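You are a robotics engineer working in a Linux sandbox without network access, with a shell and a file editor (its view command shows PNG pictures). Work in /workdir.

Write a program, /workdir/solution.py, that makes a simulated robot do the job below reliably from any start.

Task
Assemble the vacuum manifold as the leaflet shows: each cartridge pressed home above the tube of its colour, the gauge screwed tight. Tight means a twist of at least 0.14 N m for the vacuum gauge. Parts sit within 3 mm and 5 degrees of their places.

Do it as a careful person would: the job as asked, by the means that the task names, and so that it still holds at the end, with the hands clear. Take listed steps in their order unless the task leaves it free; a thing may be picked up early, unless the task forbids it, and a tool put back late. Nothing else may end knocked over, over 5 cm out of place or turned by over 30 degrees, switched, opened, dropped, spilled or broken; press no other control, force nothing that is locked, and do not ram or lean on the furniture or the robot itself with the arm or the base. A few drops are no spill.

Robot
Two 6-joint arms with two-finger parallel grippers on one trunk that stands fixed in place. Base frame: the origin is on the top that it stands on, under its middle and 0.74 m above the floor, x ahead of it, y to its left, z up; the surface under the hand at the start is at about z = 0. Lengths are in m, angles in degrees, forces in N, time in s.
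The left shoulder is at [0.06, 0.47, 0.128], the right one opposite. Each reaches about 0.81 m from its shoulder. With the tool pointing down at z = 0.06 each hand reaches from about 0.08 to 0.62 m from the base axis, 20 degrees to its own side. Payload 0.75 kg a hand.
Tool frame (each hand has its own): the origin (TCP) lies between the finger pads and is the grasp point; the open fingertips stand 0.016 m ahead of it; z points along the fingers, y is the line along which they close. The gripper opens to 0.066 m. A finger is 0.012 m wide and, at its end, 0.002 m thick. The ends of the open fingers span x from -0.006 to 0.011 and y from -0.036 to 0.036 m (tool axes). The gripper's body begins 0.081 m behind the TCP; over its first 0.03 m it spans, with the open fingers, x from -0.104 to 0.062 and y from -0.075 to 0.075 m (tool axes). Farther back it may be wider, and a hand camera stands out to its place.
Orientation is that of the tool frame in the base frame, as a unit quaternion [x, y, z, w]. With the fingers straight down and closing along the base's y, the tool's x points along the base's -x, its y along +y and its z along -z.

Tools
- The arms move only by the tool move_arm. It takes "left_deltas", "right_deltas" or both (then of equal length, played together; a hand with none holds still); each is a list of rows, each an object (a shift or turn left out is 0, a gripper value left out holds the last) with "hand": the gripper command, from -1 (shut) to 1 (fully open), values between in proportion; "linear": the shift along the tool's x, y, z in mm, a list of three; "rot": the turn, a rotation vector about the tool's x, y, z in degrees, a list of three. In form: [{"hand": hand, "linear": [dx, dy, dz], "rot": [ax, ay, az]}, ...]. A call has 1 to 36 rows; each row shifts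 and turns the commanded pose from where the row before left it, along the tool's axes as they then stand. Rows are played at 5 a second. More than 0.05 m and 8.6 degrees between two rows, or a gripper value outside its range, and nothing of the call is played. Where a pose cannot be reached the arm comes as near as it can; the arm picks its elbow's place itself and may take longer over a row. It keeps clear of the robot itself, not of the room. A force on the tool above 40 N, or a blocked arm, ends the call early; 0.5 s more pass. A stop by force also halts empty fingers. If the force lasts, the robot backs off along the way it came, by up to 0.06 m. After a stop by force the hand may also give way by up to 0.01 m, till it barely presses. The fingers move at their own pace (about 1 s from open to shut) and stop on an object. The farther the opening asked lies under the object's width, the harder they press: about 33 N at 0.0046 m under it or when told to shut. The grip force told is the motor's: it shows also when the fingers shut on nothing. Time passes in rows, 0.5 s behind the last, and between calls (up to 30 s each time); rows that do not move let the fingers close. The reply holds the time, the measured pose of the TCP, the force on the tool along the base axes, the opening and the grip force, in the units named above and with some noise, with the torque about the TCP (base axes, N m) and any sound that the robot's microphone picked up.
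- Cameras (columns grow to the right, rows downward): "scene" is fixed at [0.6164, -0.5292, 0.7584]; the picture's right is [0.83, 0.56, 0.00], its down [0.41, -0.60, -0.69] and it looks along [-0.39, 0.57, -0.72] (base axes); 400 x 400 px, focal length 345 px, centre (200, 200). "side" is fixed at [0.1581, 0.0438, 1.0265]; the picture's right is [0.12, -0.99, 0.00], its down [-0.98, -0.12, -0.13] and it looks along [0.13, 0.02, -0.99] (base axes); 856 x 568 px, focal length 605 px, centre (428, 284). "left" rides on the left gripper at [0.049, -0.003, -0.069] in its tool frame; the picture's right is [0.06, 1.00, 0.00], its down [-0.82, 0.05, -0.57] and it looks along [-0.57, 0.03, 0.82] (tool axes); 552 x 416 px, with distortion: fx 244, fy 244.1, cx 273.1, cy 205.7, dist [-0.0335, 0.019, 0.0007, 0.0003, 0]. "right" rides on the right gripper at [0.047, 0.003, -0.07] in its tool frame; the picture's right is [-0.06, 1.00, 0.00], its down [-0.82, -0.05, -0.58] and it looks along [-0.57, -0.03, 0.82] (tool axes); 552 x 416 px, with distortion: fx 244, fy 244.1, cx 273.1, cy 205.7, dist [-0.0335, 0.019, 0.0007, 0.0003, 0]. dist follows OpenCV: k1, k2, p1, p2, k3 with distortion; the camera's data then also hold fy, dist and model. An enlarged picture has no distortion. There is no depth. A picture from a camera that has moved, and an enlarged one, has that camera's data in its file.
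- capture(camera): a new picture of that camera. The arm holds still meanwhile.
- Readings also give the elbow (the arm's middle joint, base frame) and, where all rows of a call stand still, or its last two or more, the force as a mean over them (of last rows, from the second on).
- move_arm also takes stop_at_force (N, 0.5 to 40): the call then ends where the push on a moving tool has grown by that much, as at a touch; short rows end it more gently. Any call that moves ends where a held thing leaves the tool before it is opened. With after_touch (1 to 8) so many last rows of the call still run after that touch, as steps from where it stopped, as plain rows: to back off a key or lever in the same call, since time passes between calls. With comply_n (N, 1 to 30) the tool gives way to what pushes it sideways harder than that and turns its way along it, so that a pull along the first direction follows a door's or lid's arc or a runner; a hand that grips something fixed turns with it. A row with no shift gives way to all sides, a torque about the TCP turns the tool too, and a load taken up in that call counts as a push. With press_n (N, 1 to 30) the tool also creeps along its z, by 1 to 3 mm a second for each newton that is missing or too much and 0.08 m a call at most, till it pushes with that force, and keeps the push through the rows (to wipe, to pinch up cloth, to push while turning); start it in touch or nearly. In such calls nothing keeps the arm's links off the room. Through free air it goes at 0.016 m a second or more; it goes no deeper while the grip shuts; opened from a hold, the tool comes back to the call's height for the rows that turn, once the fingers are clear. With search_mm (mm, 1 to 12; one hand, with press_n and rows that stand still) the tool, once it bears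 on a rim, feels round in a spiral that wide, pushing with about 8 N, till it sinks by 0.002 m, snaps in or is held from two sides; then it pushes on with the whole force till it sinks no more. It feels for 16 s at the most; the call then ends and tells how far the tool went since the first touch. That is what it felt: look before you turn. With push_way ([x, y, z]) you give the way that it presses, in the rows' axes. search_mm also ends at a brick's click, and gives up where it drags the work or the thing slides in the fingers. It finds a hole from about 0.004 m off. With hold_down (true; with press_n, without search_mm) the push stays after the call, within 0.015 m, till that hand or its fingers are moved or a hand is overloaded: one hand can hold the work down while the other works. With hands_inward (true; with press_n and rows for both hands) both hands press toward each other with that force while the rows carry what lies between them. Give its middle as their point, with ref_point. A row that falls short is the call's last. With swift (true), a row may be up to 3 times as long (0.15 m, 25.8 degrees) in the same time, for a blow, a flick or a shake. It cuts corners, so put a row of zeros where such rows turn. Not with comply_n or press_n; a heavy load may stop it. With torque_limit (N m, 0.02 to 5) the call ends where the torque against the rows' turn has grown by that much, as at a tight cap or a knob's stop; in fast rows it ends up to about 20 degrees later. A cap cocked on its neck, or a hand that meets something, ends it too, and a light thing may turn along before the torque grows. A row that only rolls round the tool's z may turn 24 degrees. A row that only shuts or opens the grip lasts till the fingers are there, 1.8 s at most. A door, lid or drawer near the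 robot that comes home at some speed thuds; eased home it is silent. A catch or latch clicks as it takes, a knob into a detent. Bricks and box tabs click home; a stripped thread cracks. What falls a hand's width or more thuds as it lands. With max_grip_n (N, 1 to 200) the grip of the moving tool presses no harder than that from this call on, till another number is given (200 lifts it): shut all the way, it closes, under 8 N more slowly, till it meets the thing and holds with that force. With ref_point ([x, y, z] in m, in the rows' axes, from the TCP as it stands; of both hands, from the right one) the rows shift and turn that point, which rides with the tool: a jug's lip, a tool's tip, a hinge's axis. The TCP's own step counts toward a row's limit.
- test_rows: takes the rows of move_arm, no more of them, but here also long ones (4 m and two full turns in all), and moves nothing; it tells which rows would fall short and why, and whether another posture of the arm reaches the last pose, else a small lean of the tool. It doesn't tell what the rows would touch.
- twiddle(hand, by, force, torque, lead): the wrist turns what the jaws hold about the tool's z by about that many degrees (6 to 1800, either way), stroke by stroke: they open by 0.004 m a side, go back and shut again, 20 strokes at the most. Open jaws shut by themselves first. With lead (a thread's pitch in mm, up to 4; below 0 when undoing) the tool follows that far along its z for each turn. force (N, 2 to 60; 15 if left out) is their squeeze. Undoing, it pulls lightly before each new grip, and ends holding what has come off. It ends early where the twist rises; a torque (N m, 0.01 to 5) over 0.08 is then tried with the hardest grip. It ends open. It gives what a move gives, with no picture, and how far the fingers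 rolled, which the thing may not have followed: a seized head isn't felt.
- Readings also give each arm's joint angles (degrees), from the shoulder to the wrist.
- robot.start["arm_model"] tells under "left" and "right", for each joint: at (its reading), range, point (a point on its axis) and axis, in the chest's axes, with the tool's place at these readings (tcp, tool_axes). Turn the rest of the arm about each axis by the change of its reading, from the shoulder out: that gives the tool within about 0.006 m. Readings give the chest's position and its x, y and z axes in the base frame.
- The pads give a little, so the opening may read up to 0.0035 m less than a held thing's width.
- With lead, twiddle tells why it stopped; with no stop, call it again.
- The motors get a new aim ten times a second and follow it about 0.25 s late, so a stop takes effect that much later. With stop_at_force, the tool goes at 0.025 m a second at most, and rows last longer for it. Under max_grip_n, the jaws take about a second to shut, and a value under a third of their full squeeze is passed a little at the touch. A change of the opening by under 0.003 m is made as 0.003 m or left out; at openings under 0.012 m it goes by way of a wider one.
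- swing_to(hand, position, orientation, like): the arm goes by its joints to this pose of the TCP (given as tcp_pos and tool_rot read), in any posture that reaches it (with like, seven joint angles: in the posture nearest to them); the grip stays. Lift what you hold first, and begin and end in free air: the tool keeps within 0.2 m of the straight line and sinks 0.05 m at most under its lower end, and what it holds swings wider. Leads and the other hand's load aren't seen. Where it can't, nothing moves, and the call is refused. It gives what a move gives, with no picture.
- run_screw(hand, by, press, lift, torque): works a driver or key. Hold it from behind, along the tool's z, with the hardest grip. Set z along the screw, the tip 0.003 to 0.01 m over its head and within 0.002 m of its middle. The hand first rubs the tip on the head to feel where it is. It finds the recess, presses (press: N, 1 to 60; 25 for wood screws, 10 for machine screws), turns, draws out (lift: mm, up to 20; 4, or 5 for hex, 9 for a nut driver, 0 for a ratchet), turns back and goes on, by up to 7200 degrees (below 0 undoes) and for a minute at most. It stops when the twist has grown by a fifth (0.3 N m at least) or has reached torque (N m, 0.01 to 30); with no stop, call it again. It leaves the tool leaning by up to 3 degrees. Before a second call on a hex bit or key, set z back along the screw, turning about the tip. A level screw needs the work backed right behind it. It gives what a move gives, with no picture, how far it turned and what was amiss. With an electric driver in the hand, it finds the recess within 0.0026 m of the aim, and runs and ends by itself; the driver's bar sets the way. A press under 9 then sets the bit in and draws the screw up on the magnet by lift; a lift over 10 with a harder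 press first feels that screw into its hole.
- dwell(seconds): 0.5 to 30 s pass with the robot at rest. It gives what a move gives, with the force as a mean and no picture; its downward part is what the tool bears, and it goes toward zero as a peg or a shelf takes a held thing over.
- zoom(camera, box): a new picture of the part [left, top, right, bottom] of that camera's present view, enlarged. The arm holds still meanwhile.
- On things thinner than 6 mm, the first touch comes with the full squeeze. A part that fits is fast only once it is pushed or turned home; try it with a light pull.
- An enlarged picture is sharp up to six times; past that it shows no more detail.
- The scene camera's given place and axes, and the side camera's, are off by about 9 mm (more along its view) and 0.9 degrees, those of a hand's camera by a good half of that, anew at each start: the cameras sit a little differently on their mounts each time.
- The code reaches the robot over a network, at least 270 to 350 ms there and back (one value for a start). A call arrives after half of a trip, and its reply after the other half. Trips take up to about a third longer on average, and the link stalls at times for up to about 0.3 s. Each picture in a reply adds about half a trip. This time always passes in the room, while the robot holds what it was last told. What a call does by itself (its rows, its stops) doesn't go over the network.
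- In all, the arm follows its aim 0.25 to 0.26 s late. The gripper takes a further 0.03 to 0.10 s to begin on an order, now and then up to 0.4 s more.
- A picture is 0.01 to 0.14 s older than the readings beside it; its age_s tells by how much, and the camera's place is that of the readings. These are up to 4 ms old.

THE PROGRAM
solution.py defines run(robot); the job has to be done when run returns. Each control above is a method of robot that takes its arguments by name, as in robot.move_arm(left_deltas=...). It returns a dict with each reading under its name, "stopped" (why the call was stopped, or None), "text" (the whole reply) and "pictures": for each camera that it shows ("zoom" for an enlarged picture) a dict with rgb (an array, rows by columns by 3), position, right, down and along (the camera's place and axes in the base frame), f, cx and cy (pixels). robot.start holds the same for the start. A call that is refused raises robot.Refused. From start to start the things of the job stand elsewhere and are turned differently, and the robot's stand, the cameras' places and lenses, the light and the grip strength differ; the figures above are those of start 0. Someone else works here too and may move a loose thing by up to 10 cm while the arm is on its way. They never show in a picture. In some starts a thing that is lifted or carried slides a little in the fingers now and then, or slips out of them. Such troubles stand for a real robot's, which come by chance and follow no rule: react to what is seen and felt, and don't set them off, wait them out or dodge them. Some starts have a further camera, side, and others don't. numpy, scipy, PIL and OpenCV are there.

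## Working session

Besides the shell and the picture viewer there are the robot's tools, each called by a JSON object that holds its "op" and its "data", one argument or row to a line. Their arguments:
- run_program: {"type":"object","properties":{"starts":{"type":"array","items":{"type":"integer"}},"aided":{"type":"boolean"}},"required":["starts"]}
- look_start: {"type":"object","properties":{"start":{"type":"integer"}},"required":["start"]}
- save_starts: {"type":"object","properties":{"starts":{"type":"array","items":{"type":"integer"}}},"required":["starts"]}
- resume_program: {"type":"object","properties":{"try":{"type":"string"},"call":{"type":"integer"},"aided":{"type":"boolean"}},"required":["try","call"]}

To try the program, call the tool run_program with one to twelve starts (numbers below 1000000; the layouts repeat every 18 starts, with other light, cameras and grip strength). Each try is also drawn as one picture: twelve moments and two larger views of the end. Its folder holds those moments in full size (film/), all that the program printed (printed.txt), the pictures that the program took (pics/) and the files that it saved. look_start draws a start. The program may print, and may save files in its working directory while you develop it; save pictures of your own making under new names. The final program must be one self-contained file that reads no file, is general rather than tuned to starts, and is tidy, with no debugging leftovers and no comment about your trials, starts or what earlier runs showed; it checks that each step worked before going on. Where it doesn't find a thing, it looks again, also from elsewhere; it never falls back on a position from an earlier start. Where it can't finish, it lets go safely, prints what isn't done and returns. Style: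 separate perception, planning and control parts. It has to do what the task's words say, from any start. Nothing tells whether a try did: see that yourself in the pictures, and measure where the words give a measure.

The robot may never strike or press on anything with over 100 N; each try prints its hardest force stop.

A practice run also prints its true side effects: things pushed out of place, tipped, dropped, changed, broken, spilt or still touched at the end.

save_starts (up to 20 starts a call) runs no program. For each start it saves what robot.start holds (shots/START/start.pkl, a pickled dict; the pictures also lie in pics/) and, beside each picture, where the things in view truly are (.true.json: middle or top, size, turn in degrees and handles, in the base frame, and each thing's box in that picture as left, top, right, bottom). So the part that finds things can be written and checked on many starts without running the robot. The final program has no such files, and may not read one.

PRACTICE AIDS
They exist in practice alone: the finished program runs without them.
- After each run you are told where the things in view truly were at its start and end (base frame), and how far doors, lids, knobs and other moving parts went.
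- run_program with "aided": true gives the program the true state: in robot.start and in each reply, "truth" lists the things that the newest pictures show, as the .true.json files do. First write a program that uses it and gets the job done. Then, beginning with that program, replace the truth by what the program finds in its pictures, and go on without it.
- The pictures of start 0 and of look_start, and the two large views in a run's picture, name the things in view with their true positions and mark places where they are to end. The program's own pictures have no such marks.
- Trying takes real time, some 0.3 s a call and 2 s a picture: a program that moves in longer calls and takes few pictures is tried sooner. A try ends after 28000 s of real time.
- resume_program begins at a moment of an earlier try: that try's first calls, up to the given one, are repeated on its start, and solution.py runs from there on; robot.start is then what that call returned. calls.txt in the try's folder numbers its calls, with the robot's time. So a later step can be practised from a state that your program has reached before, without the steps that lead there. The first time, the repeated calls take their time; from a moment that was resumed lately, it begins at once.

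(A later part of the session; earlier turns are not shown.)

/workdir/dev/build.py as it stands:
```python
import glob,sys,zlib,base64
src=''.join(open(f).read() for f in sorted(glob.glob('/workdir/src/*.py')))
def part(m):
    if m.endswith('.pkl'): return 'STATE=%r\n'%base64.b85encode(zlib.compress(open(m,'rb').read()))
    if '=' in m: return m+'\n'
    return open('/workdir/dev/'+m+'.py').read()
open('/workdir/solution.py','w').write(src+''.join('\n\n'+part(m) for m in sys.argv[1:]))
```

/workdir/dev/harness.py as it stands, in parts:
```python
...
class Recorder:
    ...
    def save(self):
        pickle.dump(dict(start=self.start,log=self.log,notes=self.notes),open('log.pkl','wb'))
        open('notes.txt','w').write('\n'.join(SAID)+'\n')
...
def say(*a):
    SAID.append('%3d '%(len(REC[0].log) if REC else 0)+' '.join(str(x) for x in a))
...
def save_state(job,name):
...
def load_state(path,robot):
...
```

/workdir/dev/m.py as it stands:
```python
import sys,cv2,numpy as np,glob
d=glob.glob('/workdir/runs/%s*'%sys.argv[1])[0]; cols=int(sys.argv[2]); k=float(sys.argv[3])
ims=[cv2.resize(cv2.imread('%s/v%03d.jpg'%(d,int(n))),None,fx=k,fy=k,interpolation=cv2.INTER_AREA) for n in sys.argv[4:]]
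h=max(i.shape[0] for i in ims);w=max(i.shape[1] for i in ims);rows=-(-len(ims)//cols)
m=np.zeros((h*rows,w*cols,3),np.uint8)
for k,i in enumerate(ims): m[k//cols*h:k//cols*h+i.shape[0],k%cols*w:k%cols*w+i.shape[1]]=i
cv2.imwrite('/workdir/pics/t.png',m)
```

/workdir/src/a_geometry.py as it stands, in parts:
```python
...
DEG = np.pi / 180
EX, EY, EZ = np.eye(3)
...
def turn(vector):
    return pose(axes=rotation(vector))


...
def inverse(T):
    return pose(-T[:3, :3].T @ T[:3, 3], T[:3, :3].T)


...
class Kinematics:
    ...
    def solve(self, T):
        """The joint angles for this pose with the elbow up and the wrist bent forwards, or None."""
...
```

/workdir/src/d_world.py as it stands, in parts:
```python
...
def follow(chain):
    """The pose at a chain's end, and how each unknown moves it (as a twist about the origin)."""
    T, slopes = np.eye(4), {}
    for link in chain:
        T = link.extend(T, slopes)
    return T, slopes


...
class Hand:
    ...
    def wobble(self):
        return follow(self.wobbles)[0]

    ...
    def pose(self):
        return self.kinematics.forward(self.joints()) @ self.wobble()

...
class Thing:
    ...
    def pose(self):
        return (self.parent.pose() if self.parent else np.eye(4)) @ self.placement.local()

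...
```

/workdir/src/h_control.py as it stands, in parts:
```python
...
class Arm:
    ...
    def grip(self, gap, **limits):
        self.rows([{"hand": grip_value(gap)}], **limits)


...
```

```bash
cd /workdir && cut -c1-900 runs/016_start4/notes.txt; ls runs/016_start4/v*| tr '\n' ' ' | sed 's/runs.016_start4.//g'; python3 dev/m.py 016 2 0.8 2 4 6 16
```

```text
  2   MISS tank q0.16 n125 moved [0. 0. 0.] [0. 0. 0.]
  2   MISS lid q0.25 n149 moved [0. 0. 0.] [0. 0. 0.]
  2   MISS rack q0.21 n166 moved [0. 0. 0.] [0. 0. 0.]
  2   see gauge q0.58 n54 moved [-0.3  1.9  1.1] [0.2 0.2 0.1]
  4   MISS tank nofit moved [0. 0. 0.] [0. 0. 0.]
  4   see lid q0.60 n78 moved [-0.6 -0.6  0.1] [ 1.  -0.3  0.3]
  4   MISS rack nofit moved [0. 0. 0.] [0. 0. 0.]
  4   MISS gauge q0.42 n211 moved [0. 0. 0.] [0. 0. 0.]
  6   MISS tank q0.39 n143 moved [0. 0. 0.] [0. 0. 0.]
  6   see lid q0.50 n231 moved [0.3 0.8 0.2] [ 0.3 -0.4 -0.1]
  6   MISS rack q0.16 n160 moved [0. 0. 0.] [0. 0. 0.]
  6   MISS gauge q0.32 n51 moved [0. 0. 0.] [0. 0. 0.]
  8   see lid q0.60 n162 moved [-0.1  0.4  0.5] [ 0.   0.  -0.2]
  8   see gauge q0.74 n96 moved [ 0.2 -0.   0.4] [ 0.3 -0.2  0. ]
  9   slide 39: off [ 1.3  0.3 -2.6] 0.4° F [ 6.8 17.4  4.1]
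 10   see lid q0.59 n60 moved [-0.2 -0.5  0.3] [ 0.1 -0.  -0. ]
 10   see gauge q0.70 n195 moved [ 0.   0.2 -0. ] [-0.1  0.1  0. ]
 11   slide 17: off [-1.9  0.6  0.5] 0.3° F [ 7.8 17.2  3.7]
 12   slide 2: off [0.6 0.3 0.4] 0.2° F [ 6.2 13.2  2.9]
 13   slide 1: off [ 0.3 -0.4 -0.9] 0.2° F [4.3 9.3 0.9]
 14   slide 1: off [-0.8 -0.   0.5] 0.2° F [-0.2 -1.  -5.7]
 14 STATE at_gauge
 15    stopped: the arm has no room for the strokes
 15 ['time_s: 411.4', 'right_tcp_pos: [0.2755, -0.0012, 0.161]', 'right_tool_rot: [0.817, 0.576, 0.025, -0.002]', 'right_contact_force: [-2.4, -2.7, 0.1]', 'right_ft_torque: [-0.12, -0.28, 0.06]', 'right_finger_gap: 0.0407', 'right_grip_force: 16.1', 'right_joint angles: [65.8, 31.3, 0.0, 57.3, -1.2, 88.7, 175.3]', 'right_elbow: [0.1449, -0.281, 0.3527]', 'fingers rolled: 153.0', 'strokes: 5', 'stopped: the arm has no room for the strokes']
 16   see tank q0.62 n64 moved [-0.1 -0.8  0.3] [-0.1  0.  -0. ]
 16   see lid q0.58 n44 moved [-0.3  1.6 -0.3] [-0.5 -0.1  0. ]
 16   see gauge q0.61 n128 moved [-0.6 -2.3 -0.4] [ 1.  0. -0.]
 16 gauge on lid [69.8 -0.9 25.2] [  0.4   0.2 -50. ] [{'name': 'manifold tank', 'centre': [0.22, -0.005, 0.053], 'size': [0.238, 0.084, 0.106], 'yaw': -5.0, 'tilt': 0, 'foot_top_z': [0.0, 0.106]}, {'name': 'vacuum gauge', 'centre': [0.279, -0.01, 0.144], 'size': [0.042, 0.042, 0.038], 'yaw': 158.0, 'tilt': 0, 'foot_top_z': [0.125, 0.163]}]
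v002.jpg v004.jpg v006.jpg v008.jpg v010.jpg v016.jpg 
```

View /workdir/pics/t.png

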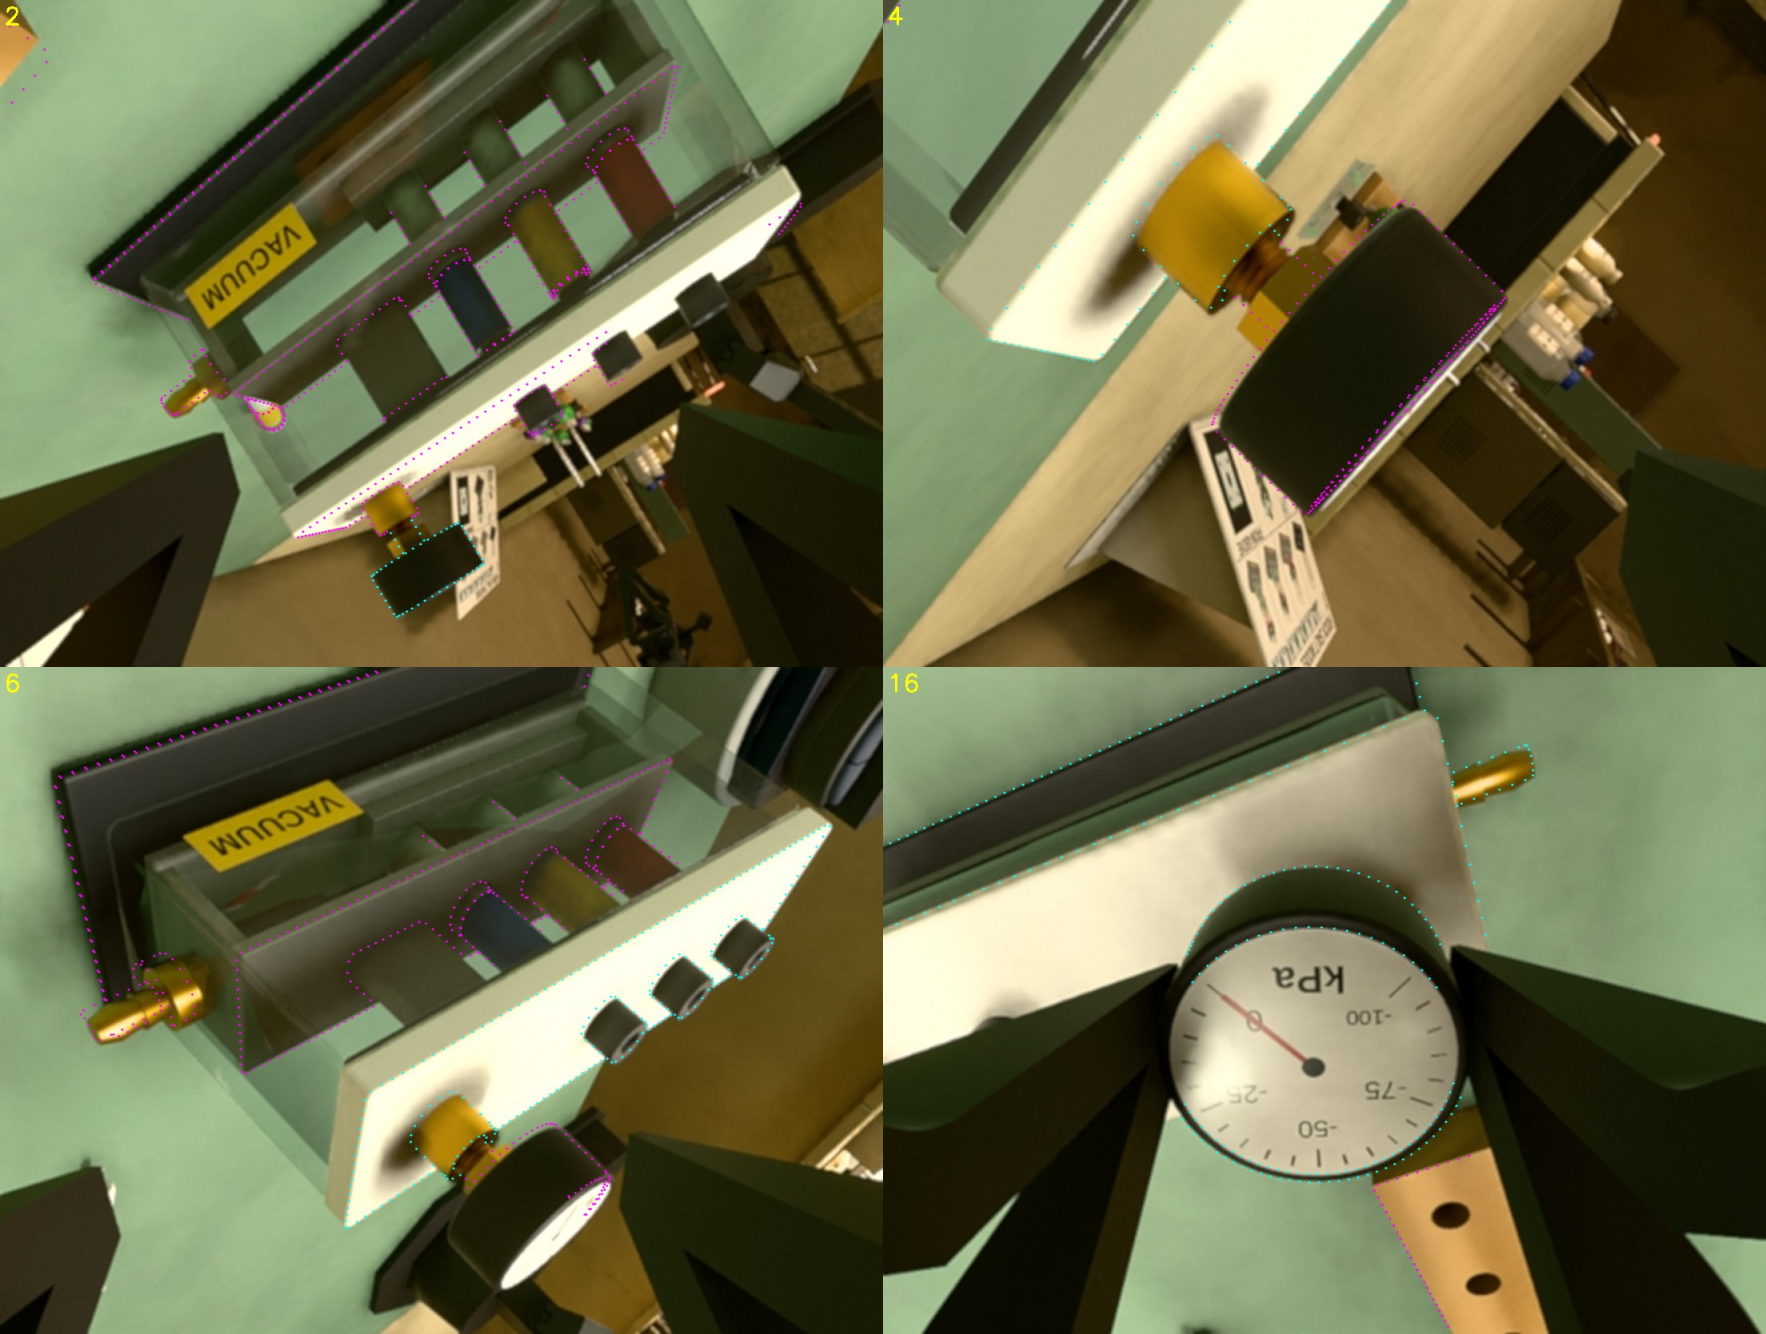

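```bash
cd /workdir && python3 - <<'E'
import pickle
d=pickle.load(open('runs/016_start4/log.pkl','rb'))
for n,kw,r in d['log'][12:15]: print(n,r['time_s'],r['right_joint angles'],r['right_tcp_pos'],r['right_ft_torque'],[k for k in r if not k.startswith(('left','right','chest'))])
print(d['log'][13][2]['text'][-400:])
E
cat dev/faces.py
```

```text
move_arm 376.8 [66.1, 31.4, 0.0, 57.0, -2.1, 89.1, -0.3] [0.2759, -0.0012, 0.1618] [0.02, 0.07, 0.04] ['stopped', 'text', 'time_s', 'truth', 'pictures']
move_arm 378.6 [66.2, 31.4, 0.0, 56.8, -2.0, 89.3, -0.6] [0.2748, -0.0008, 0.1632] [0.24, -0.21, 0.0] ['stopped', 'text', 'time_s', 'truth', 'pictures']
twiddle 411.4 [65.8, 31.3, 0.0, 57.3, -1.2, 88.7, 175.3] [0.2755, -0.0012, 0.161] [-0.12, -0.28, 0.06] ['stopped', 'text', 'time_s', 'fingers rolled', 'strokes', 'truth', 'pictures']
.2, -1.0, -5.7]
right_mean force: [-0.39, -0.41, -4.96]
right_ft_torque: [0.24, -0.21, 0.0]
right_finger_gap: 0.0657
right_grip_force: 0.1
right_joint angles: [66.2, 31.4, 0.0, 56.8, -2.0, 89.3, -0.6]
right_elbow: [0.144, -0.281, 0.3531]
right joints allow a turn about the tool's z of: [170.0, -170.0]
chest position: [0.0, 0.0, 0.128]
chest axes: [[1.0, 0.0, 0.0], [0.0, 1.0, 0.0], [0.0, 0.0, 1.0]]
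def face_fit(shape,obs,fixed=(),prior=1.0,verbose=True):
    """obs: list of (view, outline_from, T, pose covariance).  Prints the shift of each face in mm."""
    keys={};rows=[]
    for n,(v,of,T,cov) in enumerate(obs):
        o=of(T); o=o[v.shows(v.project(apply(T,o.points)))]
        if len(o)<10: continue
        px,ac,mv=in_picture(v,o,T); z=apply(T,o.points)[:,2]; grain=max(1,0.3*MM*v.focal/np.median(z))
        off,sure=find_edges(v,o,px,ac,2.5*grain+ 0.5*MM*v.focal/np.median(z))
        L=shape.local(o.points)
        for j in range(len(o)):
            ent={}
            for i in range(len(shape)):
                if shape.colours[i]==GLASS and not shape.rounds[i]: continue
                l=L[i,j];h=shape.halves[i];R=shape.frames[i,:3,:3];e=3e-5
                if shape.rounds[i]:
                    r=np.hypot(*l[:2])
                    if abs(r-h[0])<e and abs(l[2])<h[2]+e:
                        ent[i,'r']=R@np.r_[l[:2]/r,0]
                        if abs(abs(l[2])-h[2])<e: ent['z',round((shape.frames[i,:3,3]@R[:,2]+l[2])/MM,1),round(R[2,2])]=R[:,2]
                elif (np.abs(l)<h+e).all() and (np.abs(np.abs(l)-h)<e).sum()>=2:
                    for k in range(3):
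                        if abs(abs(l[k])-h[k])<e: ent['xyz'[k],round((shape.frames[i,:3,3]@R[:,k]+l[k])/MM,1),1]=R[:,k]
            rows.append((n,mv[j],{keys.setdefault(k,len(keys)):mv[j,:3]@d for k,d in ent.items()},off[j],sure[j],grain,min(1,60/len(o))))
    N=6*len(obs);A=np.zeros((len(rows),N+len(keys)))
    for r,(n,m,ent,*_) in enumerate(rows):
        A[r,6*n:6*n+6]=m
        for k,x in ent.items(): A[r,N+k]=x
    b,s,g,w0=np.array([r[3:] for r in rows]).T
    P=np.zeros((A.shape[1],)*2)
    for n,ob in enumerate(obs): P[6*n:6*n+6,6*n:6*n+6]=np.linalg.inv(ob[3])
    for k,i in keys.items(): P[N+i,N+i]=1/((0.03 if k[:2] in fixed else prior)*MM)**2
    x=np.zeros(A.shape[1])
    for it in range(8):
        w=w0*s/(1+((b-A@x)/g/(1.5 if it<4 else 0.7))**2)/(0.5*g)**2
        H=(A.T*w)@A+P; x=np.linalg.solve(H,(A.T*w)@b)
    sd=np.sqrt(np.diag(np.linalg.inv(H)))
    for k,i in sorted(keys.items(),key=lambda t:str(t[0])):
        used=np.abs(A[:,N+i])>1e-6
        name=('solid %d r=%.2f'%(k[0],shape.halves[k[0],0]/MM)) if k[1]=='r' else '%s=%.1f%s'%(k[0],k[1],'' if k[2] else '(lying)')
        print('  %-22s %+.2f +-%.2f  n=%d sure=%.2f'%(name,x[N+i]/MM,sd[N+i]/MM,used.sum(),s[used].mean()))
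    print('  rms px',np.sqrt(np.average(((b-A@x)/g)**2,weights=w)))
```

```bash
cd /workdir && tail -4 runs/016_start4/calls.txt; cat > dev/exp_g2.py <<'E'
def tr(rec,*names):
    return [(t['name'].split()[-1],t['centre'],t['yaw'],t['tilt']) for t in rec.log[-1][2].get('truth',[]) if any(n in t['name'] for n in names)]
def run(robot):
    rec=Recorder(robot); REC.append(rec)
    try:
        job=load_state(STATE,rec); L,R=job.hands; g=job.gauge; arm=job.arms[R]; K=R.kinematics
        def roll(a,pace,sink=0,**lim):
            T=R.pose()@inverse(R.wobble()); n=int(abs(a)/6)+2
            ok=arm.follow(np.array([K.solve(T@pose((0,0,sink*s))@turn(EZ*a*DEG*s)) for s in np.linspace(0,1,n)]),pace,**lim)
            r=arm.reply; say('roll',a,'J6',r['right_joint angles'][-1],'tq',r['right_ft_torque'],r['right_mean force'] if 'right_mean force' in r else '',r['right_tcp_pos'],r['right_grip_force'],tr(rec,'gauge','tank'))
            return ok
        roll(-90,1)
        for k in range(12):
            arm.grip(0,max_grip_n=20)
            if not roll(180,1.0,sink=.0007,torque_limit=0.1): break
            arm.grip(.054); roll(-180,1)
        save_state(job,'tight')
        for k in range(14): roll(1.5,0.2)
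    except Exception: say(traceback.format_exc())
    rec.save()
E
python3 dev/build.py harness runs/016_start4/state_at_gauge.pkl exp_g2
```

```text
176 376.8 s move_arm
177 378.6 s move_arm
178 411.4 s twiddle
179 411.8 s zoom
```

{"op": "resume_program", "data": {
  "try": "016_start4",
  "call": 177,
  "aided": true
}}

```text
start 4: the program ran to its end; ended at 505 s after 37 calls; force stops 0; side effects: vacuum gauge is still touched; picture: runs/017_start4/film.png
truly, at the start (base frame, m): manifold tank middle [0.22, -0.005, 0.053], turned -5.0 degrees; collection rack middle [0.268, 0.396, 0.042], turned 36.0 degrees; manifold lid middle [0.112, 0.268, 0.016], turned 93.0 degrees; red collection tube middle [0.265, -0.225, 0.042], turned -90.0 degrees; yellow collection tube middle [0.265, -0.275, 0.042], turned -90.0 degrees; blue collection tube middle [0.265, -0.175, 0.042], turned -90.0 degrees; vacuum gauge middle [0.295, -0.33, 0.04], turned -90.0 degrees; red cartridge middle [0.102, -0.263, 0.009], turned 122.0 degrees; yellow cartridge middle [0.36, 0.116, 0.009], turned -30.0 degrees; blue cartridge middle [0.442, -0.121, 0.009], turned -65.0 degrees; cartridge stand middle [0.295, -0.255, 0.016], turned -90.0 degrees; leaflet middle [0.615, -0.055, 0.133], turned -85.0 degrees
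truly, at the end (base frame, m): manifold tank middle [0.22, -0.005, 0.053], turned -5.0 degrees; collection rack middle [0.21, -0.004, 0.056], turned -5.0 degrees; manifold lid middle [0.208, -0.005, 0.116], turned -5.0 degrees; vacuum gauge middle [0.278, -0.011, 0.141], turned -53.0 degrees; red cartridge middle [0.102, -0.263, 0.009], turned 122.0 degrees; yellow cartridge middle [0.36, 0.116, 0.009], turned -30.0 degrees; blue cartridge middle [0.442, -0.121, 0.009], turned -65.0 degrees; cartridge stand middle [0.295, -0.256, 0.016], turned -90.0 degrees; leaflet middle [0.615, -0.055, 0.133], turned -85.0 degrees; top plate middle [0.275, 0.865, 0.014], turned -84.0 degrees
```

```bash
cd /workdir && cut -c1-260 runs/017_start4/notes.txt
```

```text
  1 roll -90 J6 -90.3 tq [-0.29, 0.14, -0.03] [3.05, 6.19, -0.06] [0.2745, -0.0002, 0.1666] 0.1 [('tank', [0.22, -0.005, 0.053], -5.0, 0), ('gauge', [0.279, -0.01, 0.145], -52.0, 0)]
  2   grip 0 -> 40.3 19.0
  3 roll 180 J6 89.5 tq [0.17, 0.01, 0.07] [1.1, 1.17, -0.01] [0.275, -0.0015, 0.1666] 18.3 [('tank', [0.22, -0.005, 0.053], -5.0, 0), ('gauge', [0.279, -0.01, 0.144], 128.0, 1)]
  4   grip 54 -> 54.3 0.0
  5 roll -180 J6 -90.3 tq [0.13, 0.04, -0.05] [2.03, 5.85, -0.02] [0.2732, -0.0003, 0.1665] 0.1 [('tank', [0.22, -0.005, 0.053], -5.0, 0), ('gauge', [0.279, -0.01, 0.144], 128.0, 0)]
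  6   grip 0 -> 40.3 19.3
  7 roll 180 J6 89.7 tq [0.16, -0.06, 0.07] [0.88, 0.35, -0.1] [0.2745, -0.0013, 0.1665] 19.1 [('tank', [0.22, -0.005, 0.053], -5.0, 0), ('gauge', [0.277, -0.01, 0.144], -52.0, 1)]
  8   grip 54 -> 54.3 0.0
  9 roll -180 J6 -90.0 tq [0.13, 0.02, -0.03] [-1.69, -4.27, -2.66] [0.2734, -0.0016, 0.1681] 0.0 [('tank', [0.22, -0.005, 0.053], -5.0, 0), ('gauge', [0.278, -0.01, 0.143], -52.0, 0)]
 10   grip 0 -> 40.3 19.1
 11 roll 180 J6 89.7 tq [-0.15, 0.2, 0.02] [2.08, 4.43, 2.26] [0.2734, -0.0011, 0.1682] 19.2 [('tank', [0.22, -0.005, 0.053], -5.0, 0), ('gauge', [0.278, -0.01, 0.143], 128.0, 1)]
 12   grip 54 -> 54.0 0.0
 13 roll -180 J6 -90.1 tq [0.22, -0.2, -0.01] [0.51, 1.69, -0.98] [0.2721, -0.0005, 0.1687] 0.1 [('tank', [0.22, -0.005, 0.053], -5.0, 0), ('gauge', [0.278, -0.01, 0.143], 128.0, 0)]
 14   grip 0 -> 40.3 18.7
 15 roll 180 J6 89.6 tq [-0.23, 0.25, 0.02] [1.41, 3.09, 1.06] [0.2734, -0.0012, 0.1691] 18.4 [('tank', [0.22, -0.005, 0.053], -5.0, 0), ('gauge', [0.278, -0.01, 0.143], -52.0, 1)]
 16   grip 54 -> 54.0 0.0
 17 roll -180 J6 -90.2 tq [0.27, -0.15, 0.02] [-2.91, -7.42, -4.32] [0.2722, -0.0016, 0.1693] 0.0 [('tank', [0.22, -0.005, 0.053], -5.0, 0), ('gauge', [0.278, -0.01, 0.142], -52.0, 0)]
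 18   grip 0 -> 40.3 18.7
 19 roll 180 J6 89.8 tq [0.18, -0.16, 0.08] [-0.06, -0.91, 1.19] [0.2739, -0.0013, 0.1696] 19.1 [('tank', [0.22, -0.005, 0.053], -5.0, 0), ('gauge', [0.278, -0.01, 0.142], 128.0, 1)]
 20   grip 54 -> 54.0 0.1
 21 roll -180 J6 -90.3 tq [0.26, -0.11, -0.03] [-4.06, -8.35, -4.28] [0.2721, -0.0009, 0.1696] 0.1 [('tank', [0.22, -0.005, 0.053], -5.0, 0), ('gauge', [0.278, -0.01, 0.141], 128.0, 0)]
 22   grip 0 -> 39.9 19.3
 23    stopped: stopped in row 26 (right hand): the torque grew by the amount asked; the commanded pose is now the measured one
 23 roll 180 J6 77.2 tq [0.14, -0.08, -0.22]  [0.2736, -0.0013, 0.1696] 19.1 [('tank', [0.22, -0.005, 0.053], -5.0, 0), ('gauge', [0.278, -0.01, 0.141], -40.0, 1)]
 23 STATE tight
 24 roll 1.5 J6 77.2 tq [-0.56, 0.22, -0.01] [6.03, 13.41, 7.91] [0.2736, -0.0012, 0.1696] 19.4 [('tank', [0.22, -0.005, 0.053], -5.0, 0), ('gauge', [0.278, -0.01, 0.141], -40.0, 1)]
 25 roll 1.5 J6 78.0 tq [0.21, -0.25, 0.15] [-1.09, -2.97, -2.89] [0.2734, -0.0016, 0.1696] 19.0 [('tank', [0.22, -0.005, 0.053], -5.0, 0), ('gauge', [0.278, -0.01, 0.141], -41.0, 1)]
 26 roll 1.5 J6 78.8 tq [-0.19, 0.14, 0.25] [0.88, 0.91, -0.05] [0.2734, -0.0023, 0.1696] 19.5 [('tank', [0.22, -0.005, 0.053], -5.0, 0), ('gauge', [0.278, -0.011, 0.141], -41.0, 1)]
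 27 roll 1.5 J6 80.3 tq [-0.12, 0.11, 0.21] [0.34, -1.05, -0.83] [0.2734, -0.0023, 0.1696] 19.4 [('tank', [0.22, -0.005, 0.053], -5.0, 0), ('gauge', [0.278, -0.011, 0.141], -43.0, 1)]
 28 roll 1.5 J6 81.6 tq [-0.07, 0.1, 0.28] [0.1, -0.88, -1.22] [0.2734, -0.0023, 0.1696] 19.0 [('tank', [0.22, -0.005, 0.053], -5.0, 0), ('gauge', [0.278, -0.011, 0.141], -44.0, 1)]
 29 roll 1.5 J6 83.1 tq [0.33, -0.22, 0.29] [-5.62, -13.61, -7.55] [0.273, -0.0026, 0.1708] 18.9 [('tank', [0.22, -0.005, 0.053], -5.0, 0), ('gauge', [0.277, -0.011, 0.142], -45.0, 1)]
 30 roll 1.5 J6 84.5 tq [-0.31, 0.2, 0.3] [2.26, 3.97, 1.23] [0.2731, -0.0025, 0.1704] 19.4 [('tank', [0.22, -0.005, 0.053], -5.0, 0), ('gauge', [0.277, -0.011, 0.141], -47.0, 1)]
 31 roll 1.5 J6 86.0 tq [-0.27, 0.23, 0.29] [1.44, 3.13, 0.63] [0.2732, -0.0026, 0.1703] 18.8 [('tank', [0.22, -0.005, 0.053], -5.0, 0), ('gauge', [0.277, -0.011, 0.141], -48.0, 1)]
 32 roll 1.5 J6 87.6 tq [-0.33, 0.25, 0.27] [2.9, 4.76, 2.26] [0.2735, -0.0026, 0.1696] 18.6 [('tank', [0.22, -0.005, 0.053], -5.0, 0), ('gauge', [0.278, -0.011, 0.141], -50.0, 1)]
 33 roll 1.5 J6 88.9 tq [-0.28, 0.25, 0.26] [2.3, 3.65, 1.03] [0.2735, -0.0026, 0.1695] 19.1 [('tank', [0.22, -0.005, 0.053], -5.0, 0), ('gauge', [0.278, -0.011, 0.141], -51.0, 1)]
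 34 roll 1.5 J6 90.5 tq [-0.12, 0.14, 0.25] [0.88, -1.11, -0.02] [0.2735, -0.0026, 0.1696] 19.0 [('tank', [0.22, -0.005, 0.053], -5.0, 0), ('gauge', [0.277, -0.011, 0.141], -53.0, 1)]
 35 roll 1.5 J6 91.4 tq [-0.27, 0.16, 0.38] [1.69, 1.4, 0.88] [0.2731, -0.0023, 0.1706] 19.5 [('tank', [0.22, -0.005, 0.053], -5.0, 0), ('gauge', [0.277, -0.011, 0.142], -53.0, 1)]
 36 roll 1.5 J6 92.7 tq [-0.4, 0.24, 0.42] [5.91, 11.18, 6.06] [0.2736, -0.0022, 0.1695] 19.3 [('tank', [0.22, -0.005, 0.053], -5.0, 0), ('gauge', [0.278, -0.011, 0.141], -53.0, 1)]
 37 roll 1.5 J6 93.8 tq [-0.39, 0.22, 0.44] [5.19, 10.28, 4.95] [0.2734, -0.002, 0.1695] 19.7 [('tank', [0.22, -0.005, 0.053], -5.0, 0), ('gauge', [0.278, -0.011, 0.141], -53.0, 0)]
```

```bash
cd /workdir && python3 - <<'E'
s=open('dev/exp_g2.py').read()
a=s.index("        roll(-90,1)"); b=s.index("    except Exc")
s=s[:a]+'''        arm.grip(0,max_grip_n=200)
        for k in range(14): roll(1.0,0.2)
'''+s[b:]
open('dev/exp_g3.py','w').write(s)
E
python3 dev/build.py harness runs/017_start4/state_tight.pkl exp_g3; tail -1 runs/017_start4/calls.txt
```

```text
214 505.2 s move_arm
```

{"op": "resume_program", "data": {
  "try": "017_start4",
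  "call": 214,
  "aided": true
}}

```text
start 4: the program ran to its end; ended at 533 s after 15 calls; force stops 0; side effects: vacuum gauge is still touched; picture: runs/018_start4/film.png
truly, at the start (base frame, m): manifold tank middle [0.22, -0.005, 0.053], turned -5.0 degrees; collection rack middle [0.268, 0.396, 0.042], turned 36.0 degrees; manifold lid middle [0.112, 0.268, 0.016], turned 93.0 degrees; red collection tube middle [0.265, -0.225, 0.042], turned -90.0 degrees; yellow collection tube middle [0.265, -0.275, 0.042], turned -90.0 degrees; blue collection tube middle [0.265, -0.175, 0.042], turned -90.0 degrees; vacuum gauge middle [0.295, -0.33, 0.04], turned -90.0 degrees; red cartridge middle [0.102, -0.263, 0.009], turned 122.0 degrees; yellow cartridge middle [0.36, 0.116, 0.009], turned -30.0 degrees; blue cartridge middle [0.442, -0.121, 0.009], turned -65.0 degrees; cartridge stand middle [0.295, -0.255, 0.016], turned -90.0 degrees; leaflet middle [0.615, -0.055, 0.133], turned -85.0 degrees
truly, at the end (base frame, m): manifold tank middle [0.219, -0.007, 0.053], turned -6.0 degrees; collection rack middle [0.21, -0.005, 0.056], turned -6.0 degrees; manifold lid middle [0.207, -0.005, 0.116], turned -6.0 degrees; vacuum gauge middle [0.277, -0.013, 0.141], turned -54.0 degrees; red cartridge middle [0.102, -0.263, 0.009], turned 122.0 degrees; yellow cartridge middle [0.36, 0.116, 0.009], turned -30.0 degrees; blue cartridge middle [0.442, -0.121, 0.009], turned -65.0 degrees; cartridge stand middle [0.295, -0.256, 0.016], turned -90.0 degrees; leaflet middle [0.615, -0.055, 0.133], turned -85.0 degrees; top plate middle [0.275, 0.865, 0.014], turned -84.0 degrees
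```

```bash
cd /workdir && cut -c1-260 runs/018_start4/notes.txt
```

```text
  1   grip 0 -> 39.9 32.5
  2 roll 1.0 J6 94.0 tq [-0.46, 0.14, 0.6] [6.56, 12.06, 4.54] [0.2732, -0.0024, 0.1692] 32.2 [('tank', [0.22, -0.005, 0.053], -5.0, 0), ('gauge', [0.278, -0.011, 0.141], -53.0, 0)]
  3 roll 1.0 J6 94.9 tq [0.27, -0.3, 0.62] [-3.58, -10.98, -7.41] [0.2731, -0.0027, 0.1698] 32.5 [('tank', [0.219, -0.006, 0.053], -5.0, 0), ('gauge', [0.277, -0.012, 0.141], -53.0, 0)]
  4 roll 1.0 J6 95.3 tq [-0.27, 0.04, 0.69] [2.47, 1.97, 0.25] [0.2731, -0.0026, 0.1699] 32.3 [('tank', [0.219, -0.006, 0.053], -5.0, 0), ('gauge', [0.277, -0.012, 0.141], -53.0, 0)]
  5 roll 1.0 J6 97.5 tq [-0.22, 0.14, 0.53] [2.62, 1.46, -0.3] [0.2731, -0.0025, 0.1699] 32.0 [('tank', [0.219, -0.006, 0.053], -5.0, 0), ('gauge', [0.277, -0.012, 0.141], -53.0, 0)]
  6 roll 1.0 J6 98.5 tq [-0.07, 0.01, 0.55] [0.88, -1.66, -1.72] [0.2734, -0.0026, 0.17] 32.7 [('tank', [0.219, -0.006, 0.053], -5.0, 0), ('gauge', [0.277, -0.012, 0.141], -53.0, 0)]
  7 roll 1.0 J6 99.6 tq [-0.26, 0.09, 0.46] [2.23, 2.46, 0.39] [0.2736, -0.0029, 0.17] 32.2 [('tank', [0.219, -0.006, 0.053], -5.0, 0), ('gauge', [0.277, -0.012, 0.141], -53.0, 0)]
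  8 roll 1.0 J6 101.1 tq [-0.19, 0.03, 0.47] [4.49, 6.87, 2.78] [0.2736, -0.0037, 0.1698] 32.0 [('tank', [0.219, -0.007, 0.053], -6.0, 0), ('gauge', [0.277, -0.013, 0.141], -54.0, 1)]
  9 roll 1.0 J6 102.1 tq [-0.11, 0.0, 0.43] [2.67, 2.18, -0.24] [0.2739, -0.0038, 0.1699] 31.7 [('tank', [0.219, -0.007, 0.053], -6.0, 0), ('gauge', [0.277, -0.012, 0.141], -54.0, 1)]
 10 roll 1.0 J6 103.1 tq [-0.09, 0.0, 0.4] [2.92, 3.07, 1.14] [0.2741, -0.004, 0.17] 31.8 [('tank', [0.219, -0.007, 0.053], -6.0, 0), ('gauge', [0.277, -0.012, 0.141], -54.0, 1)]
 11 roll 1.0 J6 105.1 tq [-0.28, 0.06, 0.3] [6.32, 11.89, 6.9] [0.2744, -0.0043, 0.17] 32.3 [('tank', [0.219, -0.007, 0.053], -6.0, 0), ('gauge', [0.277, -0.012, 0.141], -54.0, 1)]
 12 roll 1.0 J6 106.2 tq [0.19, -0.12, 0.25] [-5.58, -15.23, -6.6] [0.2733, -0.0045, 0.1736] 32.4 [('tank', [0.219, -0.007, 0.053], -6.0, 0), ('gauge', [0.276, -0.013, 0.144], -54.0, 2)]
 13 roll 1.0 J6 106.7 tq [-0.35, 0.03, 0.32] [5.21, 8.5, 4.66] [0.2743, -0.0044, 0.1699] 31.3 [('tank', [0.219, -0.007, 0.053], -6.0, 0), ('gauge', [0.277, -0.013, 0.141], -54.0, 0)]
 14 roll 1.0 J6 107.6 tq [0.23, -0.26, 0.31] [-2.72, -8.76, -6.01] [0.2737, -0.0044, 0.1705] 32.2 [('tank', [0.219, -0.007, 0.053], -6.0, 0), ('gauge', [0.277, -0.013, 0.141], -54.0, 0)]
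 15 roll 1.0 J6 108.2 tq [-0.37, 0.1, 0.34] [4.26, 6.29, 2.12] [0.2736, -0.0043, 0.1705] 32.1 [('tank', [0.219, -0.007, 0.053], -6.0, 0), ('gauge', [0.277, -0.013, 0.141], -54.0, 0)]
```

```bash
cd /workdir && python3 - <<'E'
import pickle,numpy as np
np.set_printoptions(precision=2,suppress=True,linewidth=200)
d=pickle.load(open('runs/018_start4/log.pkl','rb'))
for n,kw,r in d['log'][1:]:
    rows=kw['right_deltas']; print(np.sum([x.get('linear',[0,0,0]) for x in rows],0),np.sum([x.get('rot',[0,0,0]) for x in rows],0),len(rows),r['time_s'],r['right_joint angles'],r['right_tcp_pos'],r['right_mean force'])
E
```

```text
[ 0.07 -0.18 -1.69] [-0.15  0.05  1.13] 5 508.6 [66.4, 30.4, 0.0, 57.3, -2.3, 89.0, 94.0] [0.2732, -0.0024, 0.1692] [6.56, 12.06, 4.54]
[ 0.14 -0.14  0.03] [0.04 0.04 1.  ] 5 510.4 [66.3, 30.4, 0.0, 57.3, -2.1, 89.3, 94.9] [0.2731, -0.0027, 0.1698] [-3.58, -10.98, -7.41]
[ 0.14 -0.14  0.03] [0.04 0.04 1.  ] 5 512.3 [66.4, 30.4, 0.0, 57.3, -2.1, 89.4, 95.3] [0.2731, -0.0026, 0.1699] [2.47, 1.97, 0.25]
[ 0.06 -0.14  0.03] [0.04 0.02 1.  ] 5 514.1 [66.4, 30.4, 0.0, 57.3, -2.1, 89.3, 97.5] [0.2731, -0.0025, 0.1699] [2.62, 1.46, -0.3]
[-0.   -0.13  0.03] [ 0.04 -0.    1.  ] 5 516.0 [66.3, 30.4, 0.0, 57.3, -2.1, 89.3, 98.5] [0.2734, -0.0026, 0.17] [0.88, -1.66, -1.72]
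[-0.   -0.13  0.02] [ 0.04 -0.    1.  ] 5 517.8 [66.3, 30.3, 0.0, 57.3, -2.1, 89.3, 99.6] [0.2736, -0.0029, 0.17] [2.23, 2.46, 0.39]
[-0.   -0.11  0.02] [ 0.03 -0.    1.  ] 5 519.7 [66.2, 30.3, 0.0, 57.3, -2.2, 89.4, 101.1] [0.2736, -0.0037, 0.1698] [4.49, 6.87, 2.78]
[ 0.01 -0.03  0.02] [0.01 0.   1.  ] 5 521.5 [66.2, 30.3, 0.0, 57.3, -2.2, 89.4, 102.1] [0.2739, -0.0038, 0.1699] [2.67, 2.18, -0.24]
[ 0.01 -0.03  0.03] [0.01 0.   1.  ] 5 523.4 [66.2, 30.3, 0.0, 57.3, -2.2, 89.4, 103.1] [0.2741, -0.004, 0.17] [2.92, 3.07, 1.14]
[ 0.01 -0.03  0.02] [0.01 0.   1.  ] 5 525.2 [66.1, 30.2, 0.0, 57.5, -2.1, 89.3, 105.1] [0.2744, -0.0043, 0.17] [6.32, 11.89, 6.9]
[ 0.01 -0.03  0.02] [0.01 0.   1.  ] 5 527.0 [66.2, 30.2, 0.0, 56.8, -2.1, 90.1, 106.2] [0.2733, -0.0045, 0.1736] [-5.58, -15.23, -6.6]
[ 0.01 -0.03  0.02] [0.01 0.   1.  ] 5 528.8 [66.1, 30.2, 0.0, 57.5, -2.2, 89.3, 106.7] [0.2743, -0.0044, 0.1699] [5.21, 8.5, 4.66]
[ 0.01 -0.03  0.03] [0.01 0.   1.  ] 5 530.6 [66.1, 30.2, 0.0, 57.4, -2.0, 89.4, 107.6] [0.2737, -0.0044, 0.1705] [-2.72, -8.76, -6.01]
[ 0.01 -0.03  0.03] [0.01 0.   1.  ] 5 532.5 [66.2, 30.2, 0.0, 57.4, -2.2, 89.4, 108.2] [0.2736, -0.0043, 0.1705] [4.26, 6.29, 2.12]
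```

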